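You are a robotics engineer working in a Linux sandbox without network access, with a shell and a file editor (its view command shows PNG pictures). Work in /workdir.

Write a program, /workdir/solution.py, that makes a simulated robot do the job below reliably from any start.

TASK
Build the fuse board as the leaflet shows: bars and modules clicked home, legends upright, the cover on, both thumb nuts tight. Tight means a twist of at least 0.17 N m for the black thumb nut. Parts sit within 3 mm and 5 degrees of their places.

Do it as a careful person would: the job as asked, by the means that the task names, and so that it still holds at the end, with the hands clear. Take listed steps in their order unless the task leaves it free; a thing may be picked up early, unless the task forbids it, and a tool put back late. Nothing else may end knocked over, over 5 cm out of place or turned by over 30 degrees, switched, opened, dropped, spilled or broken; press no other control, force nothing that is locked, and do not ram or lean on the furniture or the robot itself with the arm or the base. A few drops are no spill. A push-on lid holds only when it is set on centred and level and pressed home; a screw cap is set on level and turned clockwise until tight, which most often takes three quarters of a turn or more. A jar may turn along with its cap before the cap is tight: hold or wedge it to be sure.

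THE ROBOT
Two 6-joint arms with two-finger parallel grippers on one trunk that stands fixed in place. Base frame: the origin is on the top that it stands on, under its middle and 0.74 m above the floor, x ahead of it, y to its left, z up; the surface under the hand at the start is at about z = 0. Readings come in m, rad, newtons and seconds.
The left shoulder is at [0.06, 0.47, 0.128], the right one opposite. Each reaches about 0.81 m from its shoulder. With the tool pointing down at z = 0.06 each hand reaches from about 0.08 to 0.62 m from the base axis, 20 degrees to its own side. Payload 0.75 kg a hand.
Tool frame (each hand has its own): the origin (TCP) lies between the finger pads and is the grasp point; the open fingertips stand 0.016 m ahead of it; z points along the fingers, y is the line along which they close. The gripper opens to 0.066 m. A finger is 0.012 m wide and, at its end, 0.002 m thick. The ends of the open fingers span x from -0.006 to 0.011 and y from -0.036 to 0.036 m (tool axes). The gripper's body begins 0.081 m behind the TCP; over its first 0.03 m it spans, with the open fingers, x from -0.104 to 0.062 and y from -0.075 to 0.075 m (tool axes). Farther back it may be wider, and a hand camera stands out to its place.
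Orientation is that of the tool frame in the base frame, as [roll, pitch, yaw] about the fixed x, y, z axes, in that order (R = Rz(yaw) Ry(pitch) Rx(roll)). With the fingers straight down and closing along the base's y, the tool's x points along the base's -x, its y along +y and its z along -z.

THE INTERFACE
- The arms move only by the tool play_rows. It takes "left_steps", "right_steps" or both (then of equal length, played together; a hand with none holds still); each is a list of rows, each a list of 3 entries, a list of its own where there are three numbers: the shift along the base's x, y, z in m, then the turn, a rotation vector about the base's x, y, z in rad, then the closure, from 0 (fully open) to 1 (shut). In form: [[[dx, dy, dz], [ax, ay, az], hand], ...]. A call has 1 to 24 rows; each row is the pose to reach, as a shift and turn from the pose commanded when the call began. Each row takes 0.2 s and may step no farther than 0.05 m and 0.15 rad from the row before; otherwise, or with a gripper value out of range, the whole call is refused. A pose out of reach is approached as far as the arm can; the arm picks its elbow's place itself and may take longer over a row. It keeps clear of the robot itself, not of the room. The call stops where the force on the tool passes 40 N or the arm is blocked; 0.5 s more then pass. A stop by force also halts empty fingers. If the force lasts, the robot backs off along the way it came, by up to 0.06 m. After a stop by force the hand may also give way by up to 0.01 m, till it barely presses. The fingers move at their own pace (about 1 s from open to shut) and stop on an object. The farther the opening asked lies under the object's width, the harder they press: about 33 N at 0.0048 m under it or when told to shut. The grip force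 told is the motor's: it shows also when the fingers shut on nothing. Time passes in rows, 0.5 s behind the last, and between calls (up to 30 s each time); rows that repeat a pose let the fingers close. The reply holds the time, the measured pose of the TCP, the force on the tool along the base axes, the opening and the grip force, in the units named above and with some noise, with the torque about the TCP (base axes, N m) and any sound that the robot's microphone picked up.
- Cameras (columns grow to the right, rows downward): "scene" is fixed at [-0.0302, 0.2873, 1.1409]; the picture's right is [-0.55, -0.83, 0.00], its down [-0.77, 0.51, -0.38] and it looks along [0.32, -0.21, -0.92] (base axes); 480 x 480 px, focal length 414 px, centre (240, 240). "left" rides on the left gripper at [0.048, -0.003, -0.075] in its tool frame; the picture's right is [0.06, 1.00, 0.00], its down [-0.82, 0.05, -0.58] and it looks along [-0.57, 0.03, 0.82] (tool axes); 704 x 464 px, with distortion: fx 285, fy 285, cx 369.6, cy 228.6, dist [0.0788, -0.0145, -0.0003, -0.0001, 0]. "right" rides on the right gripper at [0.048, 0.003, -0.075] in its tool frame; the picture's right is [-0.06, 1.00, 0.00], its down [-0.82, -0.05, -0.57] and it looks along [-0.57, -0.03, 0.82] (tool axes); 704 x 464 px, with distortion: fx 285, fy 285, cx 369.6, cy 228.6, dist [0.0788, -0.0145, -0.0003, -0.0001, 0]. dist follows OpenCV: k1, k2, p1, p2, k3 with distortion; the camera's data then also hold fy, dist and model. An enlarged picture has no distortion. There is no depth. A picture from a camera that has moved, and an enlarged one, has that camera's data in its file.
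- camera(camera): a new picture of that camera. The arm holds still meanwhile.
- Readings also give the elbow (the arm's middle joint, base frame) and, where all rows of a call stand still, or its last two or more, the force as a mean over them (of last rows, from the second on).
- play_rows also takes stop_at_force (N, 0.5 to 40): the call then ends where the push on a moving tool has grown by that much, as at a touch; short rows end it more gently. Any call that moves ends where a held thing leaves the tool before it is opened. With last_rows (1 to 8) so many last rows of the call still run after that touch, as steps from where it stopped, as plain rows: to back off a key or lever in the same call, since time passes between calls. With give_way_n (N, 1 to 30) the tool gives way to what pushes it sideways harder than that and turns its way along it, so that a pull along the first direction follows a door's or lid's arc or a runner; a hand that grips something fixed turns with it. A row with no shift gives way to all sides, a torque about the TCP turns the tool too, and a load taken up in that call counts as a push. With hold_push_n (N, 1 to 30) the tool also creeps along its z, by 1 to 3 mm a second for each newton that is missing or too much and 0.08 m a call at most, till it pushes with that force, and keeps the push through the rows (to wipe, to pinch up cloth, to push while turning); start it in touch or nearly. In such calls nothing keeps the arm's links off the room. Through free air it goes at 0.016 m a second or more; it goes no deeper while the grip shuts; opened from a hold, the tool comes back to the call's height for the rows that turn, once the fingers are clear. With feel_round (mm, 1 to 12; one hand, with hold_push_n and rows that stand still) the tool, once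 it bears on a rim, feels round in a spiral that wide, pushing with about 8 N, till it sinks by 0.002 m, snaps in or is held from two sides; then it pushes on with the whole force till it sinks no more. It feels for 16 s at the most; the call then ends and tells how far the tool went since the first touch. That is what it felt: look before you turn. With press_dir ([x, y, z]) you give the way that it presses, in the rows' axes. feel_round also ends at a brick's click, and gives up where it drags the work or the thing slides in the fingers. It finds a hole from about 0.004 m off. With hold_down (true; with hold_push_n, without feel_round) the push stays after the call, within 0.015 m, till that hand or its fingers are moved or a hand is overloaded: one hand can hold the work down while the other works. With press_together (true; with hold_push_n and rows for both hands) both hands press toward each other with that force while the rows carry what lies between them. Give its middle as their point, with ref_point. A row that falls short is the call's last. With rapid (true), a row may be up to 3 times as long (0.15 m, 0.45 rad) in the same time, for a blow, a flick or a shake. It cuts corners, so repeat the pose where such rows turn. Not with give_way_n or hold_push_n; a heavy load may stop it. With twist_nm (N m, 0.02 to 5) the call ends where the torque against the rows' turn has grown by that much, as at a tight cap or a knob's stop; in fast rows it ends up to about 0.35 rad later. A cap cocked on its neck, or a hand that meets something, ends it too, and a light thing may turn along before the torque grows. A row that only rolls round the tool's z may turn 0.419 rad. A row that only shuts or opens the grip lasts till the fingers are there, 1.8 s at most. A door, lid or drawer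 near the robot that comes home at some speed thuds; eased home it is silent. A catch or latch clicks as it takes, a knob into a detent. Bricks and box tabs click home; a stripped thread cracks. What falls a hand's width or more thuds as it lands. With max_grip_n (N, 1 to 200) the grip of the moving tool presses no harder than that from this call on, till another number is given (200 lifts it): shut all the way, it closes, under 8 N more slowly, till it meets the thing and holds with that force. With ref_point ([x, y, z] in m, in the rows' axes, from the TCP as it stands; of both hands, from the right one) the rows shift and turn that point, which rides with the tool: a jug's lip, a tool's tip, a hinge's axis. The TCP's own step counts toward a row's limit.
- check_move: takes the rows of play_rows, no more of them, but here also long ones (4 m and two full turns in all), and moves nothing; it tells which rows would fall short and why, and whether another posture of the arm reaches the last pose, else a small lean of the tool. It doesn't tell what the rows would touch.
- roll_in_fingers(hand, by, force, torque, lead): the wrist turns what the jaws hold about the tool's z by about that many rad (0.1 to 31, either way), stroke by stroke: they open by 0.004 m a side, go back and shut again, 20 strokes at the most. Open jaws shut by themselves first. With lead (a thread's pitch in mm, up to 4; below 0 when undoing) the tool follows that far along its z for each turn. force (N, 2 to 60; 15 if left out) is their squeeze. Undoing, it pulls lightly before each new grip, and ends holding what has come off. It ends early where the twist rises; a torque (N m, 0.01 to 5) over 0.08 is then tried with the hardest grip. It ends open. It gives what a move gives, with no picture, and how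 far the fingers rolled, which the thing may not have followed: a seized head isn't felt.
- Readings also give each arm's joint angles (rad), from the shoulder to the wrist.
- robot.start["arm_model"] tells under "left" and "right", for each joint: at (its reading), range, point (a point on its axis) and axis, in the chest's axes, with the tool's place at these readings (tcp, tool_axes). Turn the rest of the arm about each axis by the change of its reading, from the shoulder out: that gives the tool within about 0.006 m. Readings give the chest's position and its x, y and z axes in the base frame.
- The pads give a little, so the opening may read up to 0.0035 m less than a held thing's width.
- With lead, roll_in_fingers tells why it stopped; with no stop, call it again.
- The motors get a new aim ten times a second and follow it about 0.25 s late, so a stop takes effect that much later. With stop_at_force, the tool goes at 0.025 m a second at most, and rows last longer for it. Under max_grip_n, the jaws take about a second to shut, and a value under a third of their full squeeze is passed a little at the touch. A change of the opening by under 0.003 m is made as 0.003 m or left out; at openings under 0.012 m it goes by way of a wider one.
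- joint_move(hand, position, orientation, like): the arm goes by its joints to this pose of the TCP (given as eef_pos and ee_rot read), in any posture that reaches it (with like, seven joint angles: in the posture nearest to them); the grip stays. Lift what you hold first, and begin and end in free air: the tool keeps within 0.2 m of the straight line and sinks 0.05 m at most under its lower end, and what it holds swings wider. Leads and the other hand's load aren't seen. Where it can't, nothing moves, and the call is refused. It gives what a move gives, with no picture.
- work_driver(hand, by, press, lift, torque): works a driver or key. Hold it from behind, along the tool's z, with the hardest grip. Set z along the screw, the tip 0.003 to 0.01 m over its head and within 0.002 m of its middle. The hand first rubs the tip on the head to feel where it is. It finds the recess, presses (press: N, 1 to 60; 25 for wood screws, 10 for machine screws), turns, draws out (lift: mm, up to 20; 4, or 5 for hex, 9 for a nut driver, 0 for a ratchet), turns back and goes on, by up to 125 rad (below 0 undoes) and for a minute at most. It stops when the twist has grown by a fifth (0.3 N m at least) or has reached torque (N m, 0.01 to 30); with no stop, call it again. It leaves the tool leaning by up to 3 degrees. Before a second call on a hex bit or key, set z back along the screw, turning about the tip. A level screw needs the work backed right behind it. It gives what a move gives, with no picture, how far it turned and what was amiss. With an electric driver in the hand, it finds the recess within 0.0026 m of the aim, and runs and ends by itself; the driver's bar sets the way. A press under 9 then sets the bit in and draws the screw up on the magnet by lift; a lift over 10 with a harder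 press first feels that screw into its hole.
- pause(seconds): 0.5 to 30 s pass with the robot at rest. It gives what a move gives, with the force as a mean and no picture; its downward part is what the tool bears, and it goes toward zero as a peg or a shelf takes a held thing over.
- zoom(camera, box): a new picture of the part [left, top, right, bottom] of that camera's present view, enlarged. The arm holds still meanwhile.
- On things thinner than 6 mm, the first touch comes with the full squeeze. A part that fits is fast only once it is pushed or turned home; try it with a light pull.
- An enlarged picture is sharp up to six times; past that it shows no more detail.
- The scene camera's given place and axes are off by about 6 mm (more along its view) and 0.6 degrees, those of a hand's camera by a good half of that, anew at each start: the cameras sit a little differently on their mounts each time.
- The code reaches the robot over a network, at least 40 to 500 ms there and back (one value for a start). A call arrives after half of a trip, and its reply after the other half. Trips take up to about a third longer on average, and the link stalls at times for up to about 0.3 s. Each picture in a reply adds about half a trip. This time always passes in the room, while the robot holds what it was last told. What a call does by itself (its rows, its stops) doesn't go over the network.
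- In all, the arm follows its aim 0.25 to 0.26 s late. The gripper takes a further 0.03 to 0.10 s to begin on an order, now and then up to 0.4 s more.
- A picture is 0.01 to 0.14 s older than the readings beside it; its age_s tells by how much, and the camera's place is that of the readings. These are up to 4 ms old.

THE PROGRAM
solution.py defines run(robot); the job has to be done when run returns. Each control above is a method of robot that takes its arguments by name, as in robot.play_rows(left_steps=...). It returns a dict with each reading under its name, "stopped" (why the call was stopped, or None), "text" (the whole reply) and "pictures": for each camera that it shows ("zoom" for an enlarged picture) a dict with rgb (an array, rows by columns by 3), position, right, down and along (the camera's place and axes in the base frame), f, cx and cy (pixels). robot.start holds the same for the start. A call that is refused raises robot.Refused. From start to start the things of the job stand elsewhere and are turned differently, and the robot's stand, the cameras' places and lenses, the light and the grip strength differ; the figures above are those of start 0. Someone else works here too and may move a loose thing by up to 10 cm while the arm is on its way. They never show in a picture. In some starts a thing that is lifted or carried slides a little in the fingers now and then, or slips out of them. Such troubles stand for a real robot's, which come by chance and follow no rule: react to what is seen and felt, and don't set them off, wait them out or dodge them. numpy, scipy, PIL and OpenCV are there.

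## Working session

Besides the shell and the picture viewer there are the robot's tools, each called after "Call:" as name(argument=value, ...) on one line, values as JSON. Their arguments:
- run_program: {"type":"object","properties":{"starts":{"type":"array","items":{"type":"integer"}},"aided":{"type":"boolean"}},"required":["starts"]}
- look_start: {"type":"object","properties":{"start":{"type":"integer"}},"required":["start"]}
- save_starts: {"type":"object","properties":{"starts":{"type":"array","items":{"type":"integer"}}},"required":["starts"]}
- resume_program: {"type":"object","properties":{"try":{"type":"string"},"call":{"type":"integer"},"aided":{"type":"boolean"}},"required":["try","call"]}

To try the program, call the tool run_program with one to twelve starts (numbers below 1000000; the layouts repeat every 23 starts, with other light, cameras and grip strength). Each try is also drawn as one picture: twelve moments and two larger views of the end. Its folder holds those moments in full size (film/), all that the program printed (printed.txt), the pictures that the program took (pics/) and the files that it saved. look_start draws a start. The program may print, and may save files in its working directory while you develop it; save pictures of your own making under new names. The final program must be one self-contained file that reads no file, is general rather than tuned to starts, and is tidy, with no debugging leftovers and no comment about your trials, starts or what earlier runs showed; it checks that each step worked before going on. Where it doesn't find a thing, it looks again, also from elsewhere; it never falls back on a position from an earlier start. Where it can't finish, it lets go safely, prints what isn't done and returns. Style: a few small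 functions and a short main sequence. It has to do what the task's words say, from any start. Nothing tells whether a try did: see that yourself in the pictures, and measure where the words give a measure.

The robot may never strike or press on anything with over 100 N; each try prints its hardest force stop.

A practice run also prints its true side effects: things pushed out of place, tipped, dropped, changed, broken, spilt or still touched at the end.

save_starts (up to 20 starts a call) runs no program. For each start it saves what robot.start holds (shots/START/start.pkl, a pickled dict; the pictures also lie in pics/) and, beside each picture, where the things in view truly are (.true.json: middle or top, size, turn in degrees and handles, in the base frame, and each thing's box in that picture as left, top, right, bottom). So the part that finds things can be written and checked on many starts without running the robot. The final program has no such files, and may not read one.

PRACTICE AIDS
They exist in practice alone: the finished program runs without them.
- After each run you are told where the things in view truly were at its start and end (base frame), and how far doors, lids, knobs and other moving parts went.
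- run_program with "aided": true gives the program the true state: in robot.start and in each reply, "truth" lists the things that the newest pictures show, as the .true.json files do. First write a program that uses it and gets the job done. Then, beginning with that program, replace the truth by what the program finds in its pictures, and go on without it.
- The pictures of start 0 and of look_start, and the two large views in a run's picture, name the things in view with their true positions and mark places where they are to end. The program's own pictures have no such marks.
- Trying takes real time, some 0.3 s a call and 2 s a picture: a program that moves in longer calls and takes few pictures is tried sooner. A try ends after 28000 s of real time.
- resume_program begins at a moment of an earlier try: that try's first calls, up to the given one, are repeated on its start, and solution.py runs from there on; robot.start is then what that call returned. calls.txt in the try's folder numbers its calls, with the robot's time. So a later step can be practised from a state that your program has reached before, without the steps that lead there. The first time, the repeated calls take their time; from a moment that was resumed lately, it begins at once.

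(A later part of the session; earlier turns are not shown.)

```bash
cd /workdir && cat x_dev.py && cat src/a_head.py src/b_shape.py src/c_models.py
```

```text
import os, time, pickle, traceback
U = np.repeat([MM, DEG], 3)
DEV = dict(n=0, t0=time.time(), t=0, calls=0, log=open("log.txt", "w", buffering=1))
def _f(a):
    if isinstance(a, np.ndarray): return "[" + " ".join(_f(x) for x in a.ravel()) + "]"
    if isinstance(a, (float, np.floating)): return ("%.2f" if abs(a) < 1 else "%.1f") % a
    return str(a)
def LOG(*a): DEV["log"].write("%5.0f c%d %s\n" % (DEV["t"], DEV["calls"], " ".join(_f(x) for x in a)))
def FOUND(name, T, share, gain, right):
    if name.startswith("=>"): LOG(name, T[:3, 3] / MM, T[2, :3], share, gain * 1e6, right)
def CALL(arm, control, arguments):
    r = arm.reply; DEV["t"] = r["t"]; DEV["calls"] += 1
    rest = " | ".join(l for l in r["text"].split("\n") if not l.startswith(("left_", "right_", "chest", "t:", "left joints", "right joints", "heard", "stops so far", "stopped in")) and l.strip())
    if r["stopped"] or r.get("heard") or rest: LOG("REPLY", control, r["stopped"], r.get("heard", ""), rest[:260])
def _draw(v, things, others):
    a = np.ascontiguousarray(np.clip(255 * (v.rgb / 255.) ** .7, 0, 255).astype(np.uint8))
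    P, uv, n, L, *_ = outline(v, things, others, 9999); t = np.c_[n[:, 1], -n[:, 0]] * np.minimum(L, 30)[:, None] * .2
    for p, q in zip(uv - t, uv + t): cv2.line(a, tuple(np.int32(p * 16)), tuple(np.int32(q * 16)), (255, 0, 255), 1, cv2.LINE_AA, 4)
    return a
def SHOW(tag, views, things, *rest):
    others = []
    if isinstance(things, Bench): th = things.things(); things, others = th[:-3], th[-3:]
    else: others, rest = rest[0], rest[1:]
    for v in views if isinstance(views, list) else [views]:
        DEV["n"] += 1; a = _draw(v, things, others)
        cv2.putText(a, "%d %s" % (DEV["n"], tag), (5, 20), 0, .6, (255, 255, 0), 2)
        cv2.imwrite("s%03d.jpg" % DEV["n"], a[..., ::-1])
        names = {id(s): k for k, s in SHAPES.items()}
        pickle.dump(dict(tag=tag, png=cv2.imencode(".png", v.rgb)[1], f=v.f, centre=v.centre, T=v.T, free=np.packbits(v.free), shape=v.free.shape,
                         things=[(names.get(id(s)), T) for s, T in things], others=[(names.get(id(s)), T) for s, T in others]), open("s%03d.pkl" % DEV["n"], "wb"))
    LOG("#%d" % DEV["n"], tag, *rest)
SHAPES = dict(box=BOX, mat=MAT, table=TABLE, leaflet=LEAFLET, **{k.name: k.shape for k in KINDS})
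MOVES = []
_play, _learn = Arm.play, Arm.learn
def play(self, aims, **options):
    d = dict(side=self.side, q0=self.q.copy(), aim0=self.aim.copy(), aims=np.array(aims), held=self.held and self.held.kind.name, way=self.way.copy(), t0=self.reply["t"])
    out = _play(self, aims, **options)
    d.update(q=self.q.copy(), t=self.reply["t"], force=self.force.copy(), c=DEV["calls"], bias=self.bias.copy()); MOVES.append(d)
    return out
def learn(self, T, doubt):
    MOVES.append(dict(side=self.side, seen=inv(DEV["bench"].box) @ T, doubt=doubt, q=self.q.copy(), aim=self.aim.copy(), way=self.way.copy(), c=DEV["calls"], held=self.held and self.held.kind.name))
    _learn(self, T, doubt)
Arm.play, Arm.learn = play, learn
"""Builds the fuse board: grommets, bars, busbar, modules, cover and thumb nuts.

Every thing has a model of convex pieces whose edges are fitted to the pictures. The box is the
yardstick: the arms and the cameras are calibrated against it, and each part is steered by sight.
"""
import copy
import itertools
from collections import namedtuple
from contextlib import suppress
from functools import lru_cache
from operator import itemgetter

import cv2
import numpy as np
from scipy.ndimage import gaussian_filter1d
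from scipy.spatial import ConvexHull
from scipy.spatial.transform import Rotation

MM, DEG = 1e-3, np.pi / 180
X, Y, Z = np.eye(3)
first = itemgetter(0)


# ---------------------------------------------------------------- poses

def rot(vector):
    return cv2.Rodrigues(np.asarray(vector, float))[0]


def normalised(vectors):
    return vectors / np.linalg.norm(vectors, axis=-1, keepdims=True)


def turn_of(T):
    return Rotation.from_matrix(T[..., :3, :3]).as_rotvec()


def pose(p=(0, 0, 0), R=np.eye(3)):
    T = np.eye(4)
    T[:3, :3], T[:3, 3] = R, p
    return T


def inv(T):
    return pose(-T[:3, :3].T @ T[:3, 3], T[:3, :3].T)


def apply(T, points):
    return points @ T[:3, :3].T + T[:3, 3]


def moved(T, step):
    """T shifted by step[:3] and turned about its own origin by step[3:], both in the outer axes."""
    return pose(T[:3, 3] + step[:3], rot(step[3:]) @ T[:3, :3])


def shifted(T, shift):
    return pose(T[:3, 3] + shift, T[:3, :3])


def gap(A, B):
    """The step that moves pose A to pose B."""
    return np.r_[B[:3, 3] - A[:3, 3], turn_of(B[:3, :3] @ A[:3, :3].T)]


def apart(A, B):
    """Distance and angle between two poses."""
    return np.linalg.norm(gap(A, B).reshape(2, 3), axis=1)


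def spread(shift_mm, turn_deg, axes=np.eye(3)):
    """Covariance of a pose from its standard deviations along and about the given axes."""
    A = np.kron(np.eye(2), axes[:3, :3]) * np.r_[np.ones(3) * shift_mm * MM, np.ones(3) * turn_deg * DEG]
    return A @ A.T


# ---------------------------------------------------------------- models

# Colours as logarithms against the box's white: brightness, red over blue, green over both.
TO_TINT = np.array([[1, 1, 1], [3, 0, -3], [-2, 4, -2]]).T / 3
COLOURS = dict(
    white=(.03, 0, 0), mat=(-.84, -.12, .12), wood=(-.24, .32, .06), black=(-1.26, -.04, -.02),
    shell=(-.3, -.03, .01), blue=(-.72, -1.03, -.09), green=(-.85, -.2, .88), red=(-.65, 1.08, -.63),
    yellow=(-.5, 1.36, .67), purple=(-.68, -.29, -.68), orange=(-.75, 1.13, .02), copper=(-1.1, 1, -.05),
    brass=(-.72, .58, .18), tin=(-.5, .13, .03), grey=(-.42, -.05, 0), hole=(-1.9, -.04, 0),
    screw=(-.97, -.02, 0), steel=(-.54, -.04, 0), paper=(-.2, .07, 0), unknown=(0, 0, 0))
PAINT, TINTS = {name: k for k, name in enumerate(COLOURS)}, np.array(list(COLOURS.values()))


class Shape:
    """Convex pieces, given as (corners in mm, colour), with points along their edges.

    An edge between faces whose normals agree better than crease shows only as a silhouette.
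    """

    def __init__(self, pieces, step=3, crease=.85):
        self.crease = crease
        self.corners = [np.asarray(c, float) * MM for c, _ in pieces]
        self.paint = np.array([PAINT[colour] for _, colour in pieces])
        planes, edges = [], []
        for k, corners in enumerate(self.corners):
            hull = ConvexHull(corners)
            eq = hull.equations
            planes.append(eq[np.unique(eq.round(5) + 0., axis=0, return_index=True)[1]])
            for (i, m), j in np.ndenumerate(hull.neighbors):
                if j > i and eq[i, :3] @ eq[j, :3] < .9999:
                    ia, ib = np.delete(hull.simplices[i], m)
                    a, b = corners[ia], corners[ib]
                    n = max(1, round(np.linalg.norm(b - a) / step / MM))
                    edges += [[*(a + (b - a) * t), *(b - a) / n, *eq[i, :3], *eq[j, :3], k, ia, ib, t]
                              for t in (np.arange(n) + .5) / n]
        self.planes, self.first = np.vstack(planes), np.cumsum([0] + [len(p) for p in planes[:-1]])
        edges = np.array(edges)
        P, n1, n2 = edges[:, :3], edges[:, 6:9], edges[:, 9:12]
        a, b, c = (self.paint_at(P + n * .1 * MM) for n in (2 * n1 - n2, 2 * n2 - n1, n1 + n2))
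        flush = (c < 0) & (np.maximum(a, b) == self.paint[edges[:, 12].astype(int)])
        self.edges = edges[~flush & (np.minimum(a, b) < 0)]
        every = np.vstack(self.corners)
        self.frame = np.vstack([every, self.edges[:, :3]])
        self.low, self.high = every.min(0), every.max(0)
        self.middle, self.radius = (self.low + self.high) / 2, np.linalg.norm(self.high - self.low) / 2

    def outside(self, points):
        """How far the points lie outside each piece."""
        return np.maximum.reduceat(points @ self.planes[:, :3].T + self.planes[:, 3], self.first, axis=1)

    def paint_at(self, points):
        d = self.outside(points)
        return np.where(d.min(1) < 0, self.paint[d.argmin(1)], -1)

    def cast(self, origin, rays):
        """Distance along each ray to the shape, and the paint that it meets."""
        if len(rays) > 2000:
            batches = (self.cast(origin, some) for some in np.array_split(rays, len(rays) // 1000))
            return map(np.concatenate, zip(*batches))
        slope = (self.planes[:, :3] @ rays.T).astype(np.float32) + np.float32(1e-12)
        t = -(self.planes[:, :3] @ origin + self.planes[:, 3]).astype(np.float32)[:, None] / slope
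        enter = np.maximum.reduceat(np.where(slope < 0, t, 0), self.first)
        enter[enter >= np.minimum.reduceat(np.where(slope > 0, t, np.inf), self.first)] = np.inf
        return enter.min(0), self.paint[enter.argmin(0)]


@lru_cache(None)
def surface(shape, count):
    """About so many points spread evenly over the shape: place, normal and paint; and the area of each."""
    hulls = [ConvexHull(corners) for corners in shape.corners]
    faces = np.vstack([hull.points[hull.simplices] for hull in hulls])
    normals = np.vstack([hull.equations[:, :3] for hull in hulls])
    paints = np.repeat(shape.paint, [len(hull.simplices) for hull in hulls])
    areas = np.cumsum(np.linalg.norm(np.cross(faces[:, 1] - faces[:, 0], faces[:, 2] - faces[:, 0]), axis=1) / 2)
    k = np.arange(count) + .5
    face = np.searchsorted(areas, k * areas[-1] / count)
    s, t = np.sqrt(k * .7549 % 1), k * .5698 % 1
    P = np.einsum("kc,kcx->kx", np.c_[1 - s, s * (1 - t), s * t], faces[face])
    bare = np.all([shape.paint_at(P + normals[face] * out * MM) < 0 for out in (.1, 5)], axis=0)
    return P[bare], normals[face][bare], paints[face][bare], areas[-1] / count


def block(x0, x1, y0, y1, z0, z1):
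    return np.array(list(itertools.product((x0, x1), (y0, y1), (z0, z1))), float)


def disc(x, y, radius, z0, z1, sides=12):
    turns = np.arange(sides) * 2 * np.pi / sides
    return np.array([[x + radius * np.cos(a), y + radius * np.sin(a), z] for a in turns for z in (z0, z1)])


def loft(*sections):
    """The corners of a piece with the given level sections, each as x0, x1, y0, y1, z."""
    return np.array([[x, y, z] for x0, x1, y0, y1, z in sections for x in (x0, x1) for y in (y0, y1)], float)


def lattice(xs, ys, zs):
    return list(itertools.product(xs, ys, zs))


def mirrored(axis, *pieces):
    return [(corners * (1 - flip * axis), colour) for corners, colour in pieces for flip in (0, 2)]


SOCKET = np.array([58, 61, 8])


def socket(side, colour):
    long = loft((-41.5, 41.5, 7.5, 10.5, 4), (-41.5, 41.5, 7.5, 10.5, 7.5), (-41.5, 41.5, 9, 10.5, 9))
    short = loft((38.5, 41.5, -10.5, 10.5, 4), (38.5, 41.5, -10.5, 10.5, 7.5), (40, 41.5, -10.5, 10.5, 9))
    walls = mirrored(Y, (long, colour)) + mirrored(X, (short, colour))
    return [(corners + SOCKET * [side, 1, 0], colour) for corners, _ in walls]


def box_shape():
    """The box with its posts, studs, clips, rail and sockets, and the corners of the jig that it stands in."""
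    jaw = loft((80, 90.6, 3.6, 6.6, 4), (80, 90.6, 3.6, 6.6, 14.5), (80, 90.6, 5.1, 6.6, 16))
    back = loft((90.6, 94.6, -6.6, 6.6, 4), (90.6, 94.6, -6.6, 6.6, 14.5), (92.1, 94.6, -6.6, 6.6, 16))
    clip = [(corners - 52 * Y, colour) for corners, colour in mirrored(Y, (jaw, "black")) + [(back, "black")]]
    jig = mirrored(Y, (block(112.6, 146.5, 95.9, 106.5, 0, 7), "wood"), (block(135.9, 146.5, 72.6, 95.9, 0, 7), "wood"))
    half = [(block(132, 135, -92, 92, 4, 30), "white"), (block(43.1, 76.9, 92, 95, 8, 30), "white"),
            (block(103.1, 135, 92, 95, 8, 30), "white"), (disc(112, -70, 5, 4, 61.5), "white"),
            (disc(112, -70, 3, 61.5, 75), "steel"), *clip,
            (loft((108.5, 118, -16, 16, 16), (108.5, 118, -16, 16, 27), (111, 118, -16, 16, 29)), "black"), *jig]
    return Shape([(block(-135, 135, -95, 95, 0, 4), "white"), (block(-135, 135, -95, -92, 4, 30), "white"),
                  (block(-135, 135, 92, 95, 4, 8), "white"), (block(-16.9, 16.9, 92, 95, 8, 30), "white"),
                  (block(-119.6, 119.6, -11.5, 11.5, 4, 14), "steel"),
                  *mirrored(Y, (block(-119.6, 119.6, 11.5, 17.5, 15, 16), "steel")),
                  *mirrored(X, *half), *socket(-1, "blue"), *socket(1, "green")])


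def module_shape(colour, ways):
    w, lever = 9 * ways - .25, 9 * ways - 2.6
    pieces = [(loft((1 - w, w - 1, -40, 40, 5), (-w, w, -41, 41, 6), (-w, w, -41, 41, 49)), "shell"),
              (block(-w, w, -22.5, 22.5, 49, 67), colour),
              *mirrored(Y, (loft((1.5 - w, w - 1.5, 19.5, 41, 0), (-w, w, 18, 41, 1.5), (-w, w, 18, 41, 5)), "shell"))]
    if colour != "grey":
        pieces += [(block(-lever, lever, -14, -7, 67, 75.5), "shell" if colour == "black" else "black")]
        pieces += [(disc(x, y, 3.5, 49, 49.2, 8), "screw") for x in ((0,), (-9, 9))[ways - 1] for y in (-32, 32)]
    return Shape(pieces)


def bar_shape(colour):
    return Shape([(loft((-37, 37, -6, 6, 0), (-38, 38, -7, 7, 1), (-38, 38, -7, 7, 16)), colour),
                  (block(-35, 35, -4.5, 4.5, 16, 24), "brass"),
                  *((disc(x, 0, 2.8, 24, 24.2, 10), "tin") for x in range(-28, 29, 8))])


@lru_cache(None)
def fingers(opening, grow):
    """Both fingers in the tool frame, this many mm apart and larger by a margin that grows away from the tips."""
    def piece(more, *sections):
        corners = loft(*((x0 - more, x1 + more, y0, y1 + more, z) for x0, x1, y0, y1, z in sections))
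        return corners + opening / 2 * Y, "black"

    return Shape(mirrored(Y, piece(grow, (-1, 9.3, 0, 1.3, 16 + grow / 2), (-9.7, 15, 2, 15.4, -14)),
                          piece(2 * grow, (-9.7, 15, 2, 15.4, -14), (-22, 21, 4, 27, -40)),
                          piece(3 * grow, (-24, 26, 4, 27, -40), (-28, 30, 5, 30, -54), (-22, 22, 5, 30, -80))))


FINGERTIPS = Shape([(corners / MM, "black") for corners in fingers(66, 0).corners[:2]], 1, crease=-1)
BACKDROP = Shape([(block(-900, 900, -900, 900, 200, 210), "white")], 900)
PALM = Shape([(block(-28, 28, -83, 83, -114, -72), "black"), (block(-49, 40, -28, 28, -146, -74), "black"),
              (block(20, 70, -19, 19, -104, -64), "black"), (block(-112, -45, -32, 32, -150, -86), "black"),
              (block(-45, 45, -45, 45, -237, -135), "black")], 10)
ARM_LINKS = (Shape([(loft((-35, 25, -45, 45, -30), (-35, 103, -45, 45, 335)), "black")], 25),
             Shape([(block(0, 330, -40, 40, -35, 35), "black")], 25))
BOX = box_shape()
MAT = Shape([(block(-450, 450, -120, 210, -9, -.3), "wood"), (block(-444, 444, -114, 204, -.3, 0), "mat")], 10)
TABLE = Shape([(block(-900, 700, -400, 500, -30, -9), "wood")], 500)
LEAFLET = Shape([(loft((-212, 212, 220, 400, -9), (-212, 212, 358, 364, 256)), "paper")], 500)
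TRUNK = Shape([(disc(0, 0, 52, 0, 70), "black"), (disc(0, 0, 30, 0, 900), "black"),
               *mirrored(Y, (disc(60, 470, 113, 0, 88), "black"), (disc(60, 470, 65, 0, 170), "black"))], 500)
GROMMET = Shape([*mirrored(Y, (loft((-17, 17, 3, 6, 0), (-17, 17, 2, 6, 2), (-17, 17, 2, 6, 25)), "black")),
                 (block(-12.5, 12.5, -2, 2, 4, 24.5), "hole"), (block(-12.5, 12.5, -2, 2, 24.5, 25), "black")], 2)
BUSBAR = Shape([(block(-90, 90, -3, 3, 0, 24), "orange"),
                *((block(x - 2.8, x + 2.8, 3, 22, 0, 1.5), "copper") for x in range(-72, 73, 18))])
COVER = Shape([*mirrored(Y, (block(-135, 135, 92, 95, 0, 32), "white"), (block(-135, 135, 23, 95, 32, 35), "white"),
                         (block(-112, 112, 23, 26, 35, 47.5), "white")),
               *mirrored(X, (block(132, 135, -92, 92, 0, 32), "white"), (block(109, 135, -23, 23, 32, 35), "white"),
                         (block(109, 112, -23, 23, 35, 47.5), "white"), (disc(112, -70, 4.2, 35, 35.2), "hole"))])
NUT = Shape([(disc(0, 0, 12.6, 4, 16), "black"), (disc(0, 0, 8, 0, 4), "black"),
             (disc(0, 0, 3.3, 16, 16.2), "hole")], 2)

UPRIGHT, ON_X, ON_Y, UPSIDE_DOWN = ([rot(axis * a * DEG) for a in angles] for axis, angles in
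                                    ((X, [0]), (Y, [90, -90]), (X, [90, -90]), (X, [180])))


class Kind:
    """A kind of part; lengths are given in mm.

    key: its telling colour; rests: the ways it likes to lie; seats: its places in the box;
    pinches: the axis, width and points of each way to hold it; entry: how far over its seat it first touches;
    play: how far aside it may be there if it is to click home; folds: how often it looks the same in a full turn.
    """

    def __init__(self, name, shape, key, rests, seats=(), pinches=(), entry=0, play=0, folds=1):
        self.name, self.shape, self.key, self.rests, self.pinches = name, shape, PAINT[key], rests, pinches
        self.seats = [pose(np.array(seat) * MM) for seat in seats]
        self.entry, self.play, self.folds, self.on_rail = entry * MM, play * MM, folds, shape.high[2] > .06


def module(name, ways, *places):
    colour, aside = name.split()[0].replace("white", "shell"), (0, -3.5 * ways, 3.5 * ways)
    pinches = [(Y, 45, lattice(aside, [0], [57.5, 60, 62.5])),
               (X, 18 * ways - .5, [(0, 0, 55), *lattice([0], [-28, 0, 28], [35])])]
    return Kind(name, module_shape(colour, ways), colour, UPRIGHT + ON_X, [(x, 0, 11) for x in places], pinches,
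                entry=5, play=1.3, folds=1 + (colour == "grey"))


def bar(name, place):
    colour, along = name.split()[0], (0, -12, 12, -28, 28)
    pinches = [(Y, 14, lattice(along, [0], [13, 15])), (Z, 24, lattice(along, [-4, -2, 2, 4], [12]))]
    return Kind(name, bar_shape(colour), colour, UPRIGHT + ON_Y[:1], [(place, 61, 4)], pinches,
                entry=5, play=1.8, folds=2)


GROMMET_KIND = Kind("grommet", GROMMET, "black", UPRIGHT + ON_Y[:1], [(x, 93.5, 4) for x in (-90, -30, 30, 90)],
                    [(Y, 12, lattice([0], [0], [15, 12.5, 19])),
                     (X, 34, lattice([0], [0, -2.5, 2.5, -4.5, 4.5], [12.5, 17]))], entry=26, folds=2)
BUSBAR_KIND = Kind("busbar", BUSBAR, "orange", UPRIGHT + ON_Y, [(0, -52, 4)],
                   [(Y, 6, lattice([0, -20, 20], [0], [14])),
                    (Z, 24, lattice([-9, 9, -27, 27, -45, 45], [-3, 0, 4.5], [12]))], entry=12)
COVER_KIND = Kind("cover", COVER, "white", UPRIGHT, [(0, 0, 30)],
                  [(Y, 52, lattice([0, -15, 15], [0], [42.5]))], entry=16)
NUT_KIND = Kind("thumb nut", NUT, "black", UPRIGHT, [(-112, -70, 65), (112, -70, 65)],
                [(rot(Z * a * DEG) @ X, 25, [(0, 0, 10)]) for a in range(0, 180, 30)], entry=10, folds=12)
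MODULES = [module("red main switch", 2, -90), module("white trip switch", 2, -54), module("black breaker", 1, -27),
           module("purple breaker", 1, -9, 9), module("yellow breaker", 1, 27), module("blue breaker", 1, 45, 63),
           module("green breaker", 1, 81), module("grey blank", 1, 99)]

# The leaflet's order.
KINDS = [GROMMET_KIND, bar("blue neutral bar", -58), bar("green earth bar", 58), BUSBAR_KIND, *MODULES,
         COVER_KIND, NUT_KIND]
```

```bash
cd /workdir && cat src/d_vision.py src/e_arm.py src/f_bench.py
```

```text
# ---------------------------------------------------------------- vision

class View:
    """A picture without distortion, with the pose T of its camera."""

    def __init__(self, picture):
        rgb, self.f = picture["rgb"], picture["f"]
        self.centre = np.array([picture["cx"], picture["cy"]]) - .5
        self.free = np.pad(np.ones(rgb.shape[:2], np.uint8)[3:-3, 3:-3], 3)
        self.rgb, self.image = rgb, cv2.GaussianBlur(rgb.astype(np.float32), (0, 0), .7) + 14
        axes = np.array([picture["right"], picture["down"], picture["along"]]).T
        self.T = pose(picture["position"], Rotation.from_matrix(axes).as_matrix())

    def pixels(self, in_camera):
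        return in_camera[..., :2] / np.maximum(in_camera[..., 2:], 1e-3) * self.f + self.centre

    def project(self, points):
        return self.pixels(apply(inv(self.T), points))

    def rays(self, uv):
        rays = np.c_[(uv - self.centre) / self.f, np.ones(len(uv))] @ self.T[:3, :3].T
        return rays / np.linalg.norm(rays, axis=1, keepdims=True)

    def sees(self, uv):
        u, v = np.clip(uv.round(), 0, np.array(self.free.shape[::-1]) - 1).astype(int).T
        return self.free[v, u].T > 0

    def colours(self, uv):
        uv = uv.astype(np.float32)
        return cv2.remap(self.image, uv[..., 0], uv[..., 1], cv2.INTER_LINEAR, borderMode=cv2.BORDER_REPLICATE)

    def hide(self, hulls):
        """Masks the convex hulls of these sets of points, given in the camera's frame."""
        for points in hulls:
            ahead, behind = points[points[:, 2] > 3 * MM], points[points[:, 2] <= 3 * MM]
            cuts = [a + (b - a) * (a[2] - 3 * MM) / (a[2] - b[2]) for a in ahead for b in behind]
            if len(ahead):
                corners = self.pixels(np.vstack([ahead, *cuts])).clip(-3e4, 3e4)
                cv2.fillConvexPoly(self.free, cv2.convexHull(corners.astype(np.int32)), 0)


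def cast(origin, rays, things):
    """Distance, paint and index of what each ray meets first among things, a list of (shape, pose)."""
    far, paint, index = np.full(len(rays), np.inf), np.full(len(rays), PAINT["unknown"]), np.full(len(rays), -1)
    for k, (shape, T) in enumerate(things):
        to = apply(T, shape.middle) - origin
        near = np.flatnonzero(to @ to - np.maximum(rays @ to, 0) ** 2 < shape.radius ** 2)
        if len(near):
            t, p = shape.cast(apply(inv(T), origin), rays[near] @ T[:3, :3])
            ahead = t < far[near]
            far[near[ahead]], paint[near[ahead]], index[near[ahead]] = t[ahead], p[ahead], k
    return far, paint, index


def outline(view, things, others, most=700):
    """The edge points of things that the view shows: place, pixel, normal, length and the expected contrast."""
    eye, rows = view.T[:3, 3], []
    for shape, T in things:
        P, t, n1, n2 = apply(T, shape.edges[:, :3]), *(shape.edges[:, k:k + 3] @ T[:3, :3].T for k in (3, 6, 9))
        front1, front2 = ((P - eye) * n1).sum(1) < 0, ((P - eye) * n2).sum(1) < 0
        shown = np.where((n1 * n2).sum(1) > shape.crease, front1 != front2, front1 | front2)
        shown &= ((P - eye) @ view.T[:3, 2] > .02) & view.sees(view.project(P))
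        rows.append(np.c_[P, t, np.arange(len(P))][shown])
    rows = np.vstack(rows)
    stride = max(1, len(rows) / most)
    P, t, ids = np.split(rows[np.arange(0, len(rows) - .5, stride).astype(int)], [3, 6], axis=1)
    uv = view.project(P)
    along = view.project(P + t / 2) - view.project(P - t / 2)
    length = np.linalg.norm(along, axis=1) + 1e-9
    normal = along[:, ::-1] * [-1, 1] / length[:, None]
    far, paint, _ = cast(eye, view.rays(np.vstack([uv, uv - 1.5 * normal, uv + 1.5 * normal])), things + others)
    keep = far[:len(P)] > np.linalg.norm(P - eye, axis=1) - .6 * MM
    _, before, after = paint.reshape(3, -1)
    contrast = TINTS[after] - TINTS[before]
    contrast[np.maximum(before, after) >= PAINT["steel"]] = 0
    return [a[keep] for a in (P, uv, normal, length, contrast, length * stride, ids[:, 0].astype(int))]


def edge_peaks(view, uv, normal, length, contrast, reach):
    """Strength and offset of the fitting edges met along each normal, in cells of half a pixel."""
    offsets = np.arange(-2 * reach - 2, 2 * reach + 3) / 2
    along = normal[:, ::-1] * [1, -1] * np.minimum(length, 12)[:, None]
    line = uv[:, None] + normal[:, None] * offsets[:, None]
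    profile = sum(view.colours(line + a * along[:, None]) for a in (-.33, 0, .33))
    level = gaussian_filter1d(profile, 8, axis=1)[:, 1:-1]
    change = (profile[:, 2:] - profile[:, :-2]) / level @ TO_TINT
    size, expected = np.linalg.norm(change, axis=2), np.linalg.norm(contrast, axis=1, keepdims=True)
    agree = np.einsum("nkc,nc->nk", change, contrast) / (size * expected + 1e-9)
    sure = np.clip(expected / .2 - 1, 0, 1)
    strength = size ** 2 / (size ** 2 + (.035 + .05 * expected) ** 2) * (sure * agree.clip(0) ** 3 + (1 - sure) * .5)
    rise = np.linalg.norm(profile[:, 2:] - profile[:, :-2], axis=2)
    a, b, c = rise[:, :-2], rise[:, 1:-1], rise[:, 2:]
    peaks = strength[:, 1:-1] * ((b >= a) & (b > c)) * view.sees(line[:, 2:-2])
    return peaks, offsets[2:-2] + np.clip((a - c) / np.minimum(a - 2 * b + c, -1e-6), -1, 1) / 4, .5 + sure[:, 0] / 2


def gather(views, things, others, pivot, cov):
    """Edge evidence for things in all views, and how each edge point moves as the things move about the pivot."""
    found = [(view, *outline(view, things, others)) for view in views]
    found = [f for f in found if len(f[1])]
    if not found:
        return None
    J = []
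    for view, P, uv, normal, *_ in found:
        C = apply(inv(view.T), P)
        g = np.c_[normal, -(normal * C[:, :2]).sum(1) / C[:, 2]] * view.f / C[:, 2:] @ view.T[:3, :3].T
        J.append(np.c_[g, np.cross(P - pivot, g)])
    J = np.vstack(J)
    scatter = np.percentile(np.sqrt(((J @ cov) * J).sum(1)), 80)
    reach = int(np.clip(2.5 * scatter + 4, 4, 60))
    peaks, offsets, trust = map(np.concatenate, zip(*(edge_peaks(f[0], *f[2:6], reach) for f in found)))
    weight = np.concatenate([np.minimum(f[6], 20) for f in found]) * trust / 20
    return J, peaks, offsets, weight, scatter


def best_step(J, peaks, offsets, weight, scatter, doubt, mean, cov):
    """The step that lays the edge points on the picture's edges: many guesses, sharpened and thinned out in turn."""
    prior, rows, middle = np.linalg.inv(cov), np.arange(len(J)), peaks.shape[1] // 2
    guesses = np.random.default_rng(0).normal(size=(int(min(40 * scatter ** 2, 3000)), 6)) @ np.linalg.cholesky(doubt).T
    steps, pairs = np.vstack([np.zeros(6), guesses]), (J[:, :, None] * J[:, None]).reshape(-1, 36)
    for blur, keep in ((4, 100), (2.5, 40), (1.5, 16), (.9, 6), (.6, 3)):
        if blur > max(scatter, .9):
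            continue
        near, pull = (gaussian_filter1d(a, 2 * blur, axis=1, mode="constant") * 5 * blur
                      for a in (peaks, peaks * offsets))
        near[:, 0] = near[:, -1] = 0
        for k in range(6):
            cells = np.clip(np.rint(2 * steps @ J.T) + middle, 0, 2 * middle).astype(int)
            support = near[rows, cells]
            w = weight * support / (support + .3)
            score = np.log1p(support / .3) @ weight - ((steps - mean) @ prior * (steps - mean)).sum(1) / 2
            order = np.argsort(-score)[:keep]
            steps, cells, support, w, score = (a[order] for a in (steps, cells, support, w, score))
            information = (w @ pairs).reshape(-1, 6, 6) / (.6 * blur) ** 2 + prior
            if k < 5:
                aim = (w * pull[rows, cells] / (support + 1e-6)) @ J / (.6 * blur) ** 2 + prior @ mean
                steps = np.linalg.solve(information, aim[..., None])[..., 0]
    return steps[0], np.linalg.inv(information[0]), w[0].sum() / weight.sum()


def fit(views, things, others, T, cov, rounds=3):
    """Moves frame T, with the things, onto the views' edges. Gives its pose, covariance and the share matched."""
    now, doubt, share = T, cov, 0
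    for k in range(rounds):
        doubt = 4 * doubt + cov / 30 ** k if k else cov
        evidence = gather(views, [(s, now @ inv(T) @ P) for s, P in things], others, now[:3, 3], doubt)
        if evidence is None:
            return T, cov, 0
        step, doubt, share = best_step(*evidence, doubt, gap(now, T), cov)
        now = moved(now, step)
    return now, doubt, share


# ---------------------------------------------------------------- arms

UPPER_ARM, FOREARM, HAND, REACH = np.array([.05955, 0, .3]), .3, .1997, .59
LOWEST, HIGHEST = np.array([-2, -1.7, .15, -2.95, .3, -2.98]), np.array([2, 1.17, 3, 2.95, 2.12, 2.98])
STIFFNESS = np.array([300, 300, 300, 100, 100, 100])
ENCODER_STEP = 1.53e-3

# How large an arm's errors may be.
ARM_ERRORS = np.r_[[.035] * 6,                          # the joints' offsets
                   .002, .002,                          # sag of shoulder and elbow under load
                   [2 * MM] * 3, [.5 * DEG] * 3,        # the tool on its flange
                   .03, .03, .004, .06,                 # the base's place and heading
                   [.6 * MM] * 3, [.15 * DEG] * 3]      # what is left, and changes with the posture


class Setback(Exception):
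    """Something did not go as planned; the step can be tried anew."""


def links(q):
    """Poses of the upper arm, the forearm and the tool, from the shoulder."""
    upper = rot(Z * q[0]) @ rot(Y * q[1])
    fore = upper @ rot(Y * (q[2] - np.pi / 2))
    tool = fore @ rot(X * q[3]) @ rot(Y * q[4]) @ rot(X * q[5]) @ rot(Y * np.pi / 2)
    elbow = upper @ UPPER_ARM
    return pose(R=upper), pose(elbow, fore), pose(elbow + FOREARM * fore[:, 0] + HAND * tool[:, 2], tool)


def joints_for(T):
    """Joint angles for a tool pose given from the shoulder, and how far out the wrist is."""
    wrist, upper = T[:3, 3] - HAND * T[:3, 2], np.linalg.norm(UPPER_ARM)
    out, span = np.hypot(*wrist[:2]), np.linalg.norm(wrist)
    swing = np.arctan2(wrist[1], wrist[0])
    rise = np.arctan2(wrist[2], out) + np.arccos(min(1, (upper ** 2 + span ** 2 - FOREARM ** 2) / (2 * upper * span)))
    lift = np.arctan2(UPPER_ARM[2], UPPER_ARM[0]) - rise
    dip = np.arctan2(upper * np.sin(rise) - wrist[2], out - upper * np.cos(rise))
    W = (rot(Z * swing) @ rot(Y * dip)).T @ T[:3, :3] @ rot(-Y * np.pi / 2)
    return np.array([swing, lift, dip - lift + np.pi / 2, np.arctan2(W[1, 0], -W[2, 0]),
                     np.arccos(np.clip(W[0, 0], -1, 1)), np.arctan2(W[0, 1], W[0, 2])]), span


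def slope(function, x):
    """How the pose function(x) moves with each entry of x."""
    return np.array([gap(function(x), function(x + d)) for d in 1e-4 * np.eye(len(x))]).T / 1e-4


def weight_torque(q):
    """The torques that carry the arm's own weight."""
    dip = q[1] + q[2] - np.pi / 2
    s4, c4, s5, c5 = np.sin(q[3]), np.cos(q[3]), np.sin(q[4]), np.cos(q[4])
    elbow = -3.9 * np.cos(dip) - .7 * (np.cos(dip) * c5 - np.sin(dip) * c4 * s5)
    shoulder = elbow - 22.3 * (rot(Y * q[1]) @ UPPER_ARM)[0]
    roll, pitch = .7 * np.cos(dip) * s4 * s5, .7 * (np.sin(dip) * s5 - np.cos(dip) * c4 * c5)
    return np.array([0, shoulder, elbow, roll, pitch, 0])


def lead(q, way):
    """By how much the command must lie ahead of joints that move this way, against sag and friction."""
    load = weight_torque(q)
    friction = np.array([1.75, .9 + 1.47 * abs(load[1]), 5.2, 2.1, 2.25, 2.7])
    return (load * [0, 2.2, 2.45, 20, 20, 0] + [0, -1.6, 2, 0, 0, 0] + way * friction) * 1e-3


class Arm:
    """One arm: its readings, its commands and what is known of its errors."""

    def __init__(self, robot, side):
        self.robot, self.side, self.sign = robot, side, 1 if side == "left" else -1
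        self.signs = np.array([-1, 1, 1, -1, 1, -1]) if side == "left" else np.ones(6)
        self.shoulder = pose([.06, .47 * self.sign, .128])
        self.read(robot.start)
        self.eye = View(robot.start["pictures"][side])
        self.aim, self.synced, self.way, self.bias = self.q, False, np.ones(6, int), np.zeros((3, 6))
        self.closure, self.held, self.grip, self.clicked = 0., None, None, False
        self.mount = inv(self.told(self.q)) @ self.eye.T
        self.forget()

    def forget(self):
        self.error, self.doubt = np.zeros(len(ARM_ERRORS)), np.diag(ARM_ERRORS ** 2)
        self.last_seen = self.tool()

    def read(self, reply):
        self.q = np.delete(reply[self.side + "_joint angles"], 2) * self.signs
        self.opening, self.force = reply[self.side + "_grip_width"], np.array(reply[self.side + "_contact_force"])
        self.reply = reply

    def told(self, q):
        return self.shoulder @ links(q)[2]

    def frames(self, q, error):
        """True poses of the base and of the tool on its flange, and the true joints' offsets."""
        in_hand = error[8:14] + error[18:]
        base = pose(error[14:17], rot(Z * error[17]))
        return base, pose(in_hand[:3], rot(in_hand[3:])), error[:6] + np.r_[0, error[6:8], 0, 0, 0] * weight_torque(q)

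    def tool(self, q=None, error=None):
        """Where the tool truly is at these joint readings."""
        q = self.q if q is None else q
        base, in_hand, offsets = self.frames(q, self.error if error is None else error)
        return base @ self.told(q + offsets) @ in_hand

    def solve(self, T, margin=0):
        """The joint readings that put the tool at T, or None where they come within the margin of their limits."""
        base, in_hand, _ = self.frames(self.q, self.error)
        q, span = joints_for(inv(base @ self.shoulder) @ T @ inv(in_hand))
        q = q - self.frames(q, self.error)[2]
        return q if span < REACH - margin / 8 and (q > LOWEST + margin).all() and (q < HIGHEST - margin).all() else None

    def expect(self):
        """Doubt in the tool's pose; what was learnt at the last look fades with the way gone since."""
        fade = np.ones(len(self.error))
        fade[18:] = .7 * np.exp(-apart(self.last_seen, self.tool()) @ [10, 3])
        self.error, self.last_seen = self.error * fade, self.tool()
        self.doubt = self.doubt * np.outer(fade, fade) + np.diag((1 - fade ** 2) * ARM_ERRORS ** 2)
        J = slope(lambda error: self.tool(error=error), self.error)
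        return J @ self.doubt @ J.T

    def learn(self, T, doubt):
        """Takes in that the tool was seen to be at T."""
        for _ in range(2):
            J = slope(lambda error: self.tool(error=error), self.error)
            expected = J @ self.doubt @ J.T
            gain = self.doubt @ J.T @ np.linalg.inv(expected)
            self.error = self.error + gain @ gap(self.tool(), T)
        self.doubt = self.doubt + gain @ (doubt - expected) @ gain.T

    def call(self, control, **arguments):
        """Uses a control of the robot, and notes what is heard and whether the command still holds."""
        try:
            self.read(getattr(self.robot, control)(**arguments))
        except self.robot.Refused as refusal:
            raise Setback(f"refused: {refusal}")
        CALL(self, control, arguments)
        heard = str(self.reply.get("heard"))
        self.clicked = (self.clicked or "snap" in heard) and "pop" not in heard
        self.synced &= control == "play_rows" and not self.reply["stopped"] and "out of reach" not in self.reply["text"]
        return self.reply

    def sync(self):
        """Gives the arm a known command again."""
        if not self.synced:
            self.aim = self.q + lead(self.q, 0)
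            T = self.told(self.aim)
            self.call("joint_move", hand=self.side, position=T[:3, 3].tolist(),
                      orientation=Rotation.from_matrix(T[:3, :3]).as_euler("xyz").tolist())
            self.synced = True

    def play(self, aims):
        """Commands these joint angles, one a row; longer steps are split."""
        self.sync()
        path = []
        for a, b in zip([self.aim, *aims], aims):
            n = int(max(apart(self.told(a), self.told(b)) / [.046, .138])) + 1
            path += [a + (b - a) * (k + 1) / n for k in range(n)]
        for some in np.array_split(path, -(-len(path) // 21)):
            steps = [gap(self.told(self.aim), self.told(q)) for q in some]
            rows, self.aim = [[step[:3].tolist(), step[3:].tolist(), self.closure] for step in steps], some[-1]
            self.call("play_rows", **{self.side + "_steps": rows})
            if not self.synced:
                raise Setback(f"the {self.side} arm fell short: {self.reply['stopped'] or 'out of reach'}")

    def follow(self, path):
        """Goes through these joint readings, leading each joint by its sag and friction. Tells which joints moved."""
        self.sync()
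        aims, last, used = [self.aim], self.q, np.zeros(6, bool)
        for q in path:
            moving = abs(q - last) > .6 * ENCODER_STEP
            self.way = np.where(moving, np.sign(q - last), self.way).astype(int)
            aims.append(np.where(moving, q + lead(q, self.way) + self.bias[self.way, range(6)], aims[-1]))
            last, used = np.where(moving, q, last), used | moving
        self.play(aims[1:])
        return used

    def move(self, path):
        """Follows a path through free air, and learns the joints' friction from where they come to rest."""
        used = self.follow(path)
        cells, lag = (self.way[used], np.flatnonzero(used)), self.aim - self.q - lead(self.q, self.way)
        self.bias[cells] += .35 * (lag[used].clip(-.012, .012) - self.bias[cells]).clip(-.01, .01)

    def line(self, T, step=.01):
        """Joint readings along the straight way to the tool pose T."""
        here = self.tool()
        n = int(max(apart(here, T) / [step, 5 * step])) + 1
        return [self.joints(moved(here, gap(here, T) * (k + 1) / n)) for k in range(n)]

    def withdraw(self, shift):
        """Moves by this shift, or by as much of it as is in reach."""
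        here, n = self.tool(), int(np.linalg.norm(shift) / .008) + 1
        path = [self.solve(shifted(here, shift * (k + 1) / n), -.05) for k in range(n)]
        self.follow([self.q, *itertools.takewhile(lambda q: q is not None, path)])

    def joints(self, T):
        q = self.solve(T)
        if q is None:
            raise Setback(f"the {self.side} arm does not reach there")
        return q

    def push(self, T, newtons):
        """Presses down toward the tool pose T with about this force and no pull sideways, and eases off."""
        q = self.joints(T)
        full = q + lead(q, self.way) - slope(self.told, q)[2] * newtons / STIFFNESS
        with suppress(Setback):
            self.play([self.aim + (full - self.aim) * min(k / 6, 1) for k in range(1, 10)])
        LOG("force", self.force)
        self.synced &= np.linalg.norm(self.force) < 32
        self.relax()

    def relax(self):
        """Stops pressing on whatever the tool touches."""
        self.play([self.q + lead(self.q, 0)])

    def open_to(self, opening):
        self.sync()
        self.closure = float(np.clip(1 - opening / .066, 0, 1))
        self.play([self.aim])


# ---------------------------------------------------------------- the bench, and ways through it

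MAT_TOP, CRUISE = .009, .105    # the height of the mat, and that at which things are carried
MIDDLE = np.array([.3, .03])    # the middle of what both arms reach


class Bench:
    """Both arms, the box and the parts that have been found; whim is how much chance there is in the planning."""

    def __init__(self, robot):
        self.arms, self.box, self.parts = [Arm(robot, "left"), Arm(robot, "right")], None, []
        self.lost_at, self.whim, self.rng = None, 0, np.random.default_rng(0)

    def other(self, arm):
        return self.arms[arm is self.arms[0]]

    def floors(self):
        return [(MAT, self.box), (TABLE, self.box)]

    def assembly(self):
        return [(BOX, self.box)] + [(part.kind.shape, part.T) for part in self.parts if part.seated]

    def loose(self, but=None):
        return [part for part in self.parts if not part.seated and part not in (but, *(arm.held for arm in self.arms))]

    def obstacles(self, but=None):
        return self.assembly() + [(part.kind.shape, part.T) for part in self.loose(but)] + [(LEAFLET, self.box)]

    def things(self, but=None):
        """Shape and pose of all that is known to rest on the bench."""
        return [] if self.box is None else self.obstacles(but) + self.floors()


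def hand(T, opening):
    return [(fingers(round(opening / MM), .6), T), (PALM, T)]


def load(arm, T):
    return [(arm.held.kind.shape, T @ inv(arm.grip))] if arm.held else []


def limbs(arm, q):
    base = arm.frames(q, arm.error)[0] @ arm.shoulder
    return [(shape, base @ T) for shape, T in zip(ARM_LINKS, links(q))]


def body(arm, q):
    """Shape and pose of the hand, of what it holds and of the arm's links."""
    T = arm.tool(q)
    return hand(T, arm.opening) + load(arm, T) + limbs(arm, q)


def trunk(arm):
    return [(TRUNK, arm.frames(arm.q, arm.error)[0])]


def clearance(some, others, enough=.02):
    """The narrowest gap between two lists of things; wider gaps than enough are not measured."""
    for (a, A), (b, B) in itertools.product(some, others):
        T = inv(B) @ A
        middle, half = apply(T, a.middle), abs(T[:3, :3]) @ (a.high - a.low) / 2
        if (abs(middle - b.middle) < half + (b.high - b.low) / 2 + enough).all():
            for shape, points in ((b, apply(T, a.frame)), (a, apply(inv(T), b.frame))):
                points = points[(abs(points - shape.middle) < (shape.high - shape.low) / 2 + max(enough, 0)).all(1)]
                enough = shape.outside(points).min(initial=enough)
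    return enough


def own_room(arm, q, opening):
    """How much room the hand has to spare from the robot's body, both truly and by the robot's own reckoning."""
    T, reckoned = arm.tool(q), [(TRUNK, np.eye(4)), (ARM_LINKS[0], arm.shoulder @ links(q)[0])]
    return min(clearance(hand(T, opening) + load(arm, T), trunk(arm), .025),
               clearance(hand(arm.told(q), opening), reckoned, .025)) - .007


def lowest(things):
    return min(apply(T, shape.frame)[:, 2].min() for shape, T in things)


def between(arm, stops, shift, turn):
    """Joint readings from stop to stop, so close that the tool moves by about this shift or turn."""
    path = []
    for a, b in zip(stops, stops[1:]):
        poses = [arm.told(a + (b - a) * t) for t in np.linspace(0, 1, 9)]
        n = int(8 * max(max(apart(A, B) / [shift, turn]) for A, B in zip(poses, poses[1:]))) + 1
        path += [a + (b - a) * (k + 1) / n for k in range(n)]
    return path


def route(bench, arm, start, goal):
    """Stops of a free way from start to goal, grown from both ends: wide of everything, and high except at the ends."""
    obstacles, rng = bench.things() + body(bench.other(arm), bench.other(arm).q), np.random.default_rng(0)

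    def room(q):
        things = body(arm, q)
        return np.array([lowest(things[:-2]), min(clearance(things, obstacles), own_room(arm, q, arm.opening) + .008)])

    def free(a, b, climb):
        for q in rng.permutation(between(arm, [a, b], .015, .08)):
            needs = [there + apart(T, arm.tool(q)) @ [1, .05] * np.array([climb, .08]) for T, there in ends]
            if (room(q) < np.min([*needs, [CRUISE, .016]], axis=0) - [.003, .0015]).any():
                return False
        return True

    ends, trees = [(arm.tool(q), room(q)) for q in (start, goal)], ([[start]], [[goal]])
    if free(start, goal, .7):
        return [start, goal]
    for attempt in range(600):
        tree, climb, wild = trees[attempt % 2], .7 * (attempt < 400), min(attempt // 2, 10) / 10 * rng.random()
        way = tree[rng.integers(len(tree))][:3]
        step = wild * rng.normal([0, 0, .04, 0, 0, 0], [.08, .08, .04, .3, .3, .3])
        step[2] += (1 - wild) * max(0, CRUISE + .015 - room(way[-1])[0])
        q = arm.solve(moved(arm.tool(way[-1]), step))
        if q is not None and free(way[-1], q, climb):
            tree.append(way + [q])
            if free(trees[0][-1][-1], trees[1][-1][-1], climb):
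                return trees[0][-1] + trees[1][-1][::-1]
    raise Setback(f"no free way for the {arm.side} arm")


def travel(bench, arm, goal):
    path = between(arm, route(bench, arm, arm.q, goal), .04, .12)
    arm.move(path + path[-1:])


def park(bench, arm):
    """Takes the arm out of the other's way."""
    goal = arm.joints(pose([.28, .92 * arm.shoulder[1, 3], .3], rot(Y * np.pi)))
    if abs(goal - arm.q).max() > .1:
        travel(bench, arm, goal)
```

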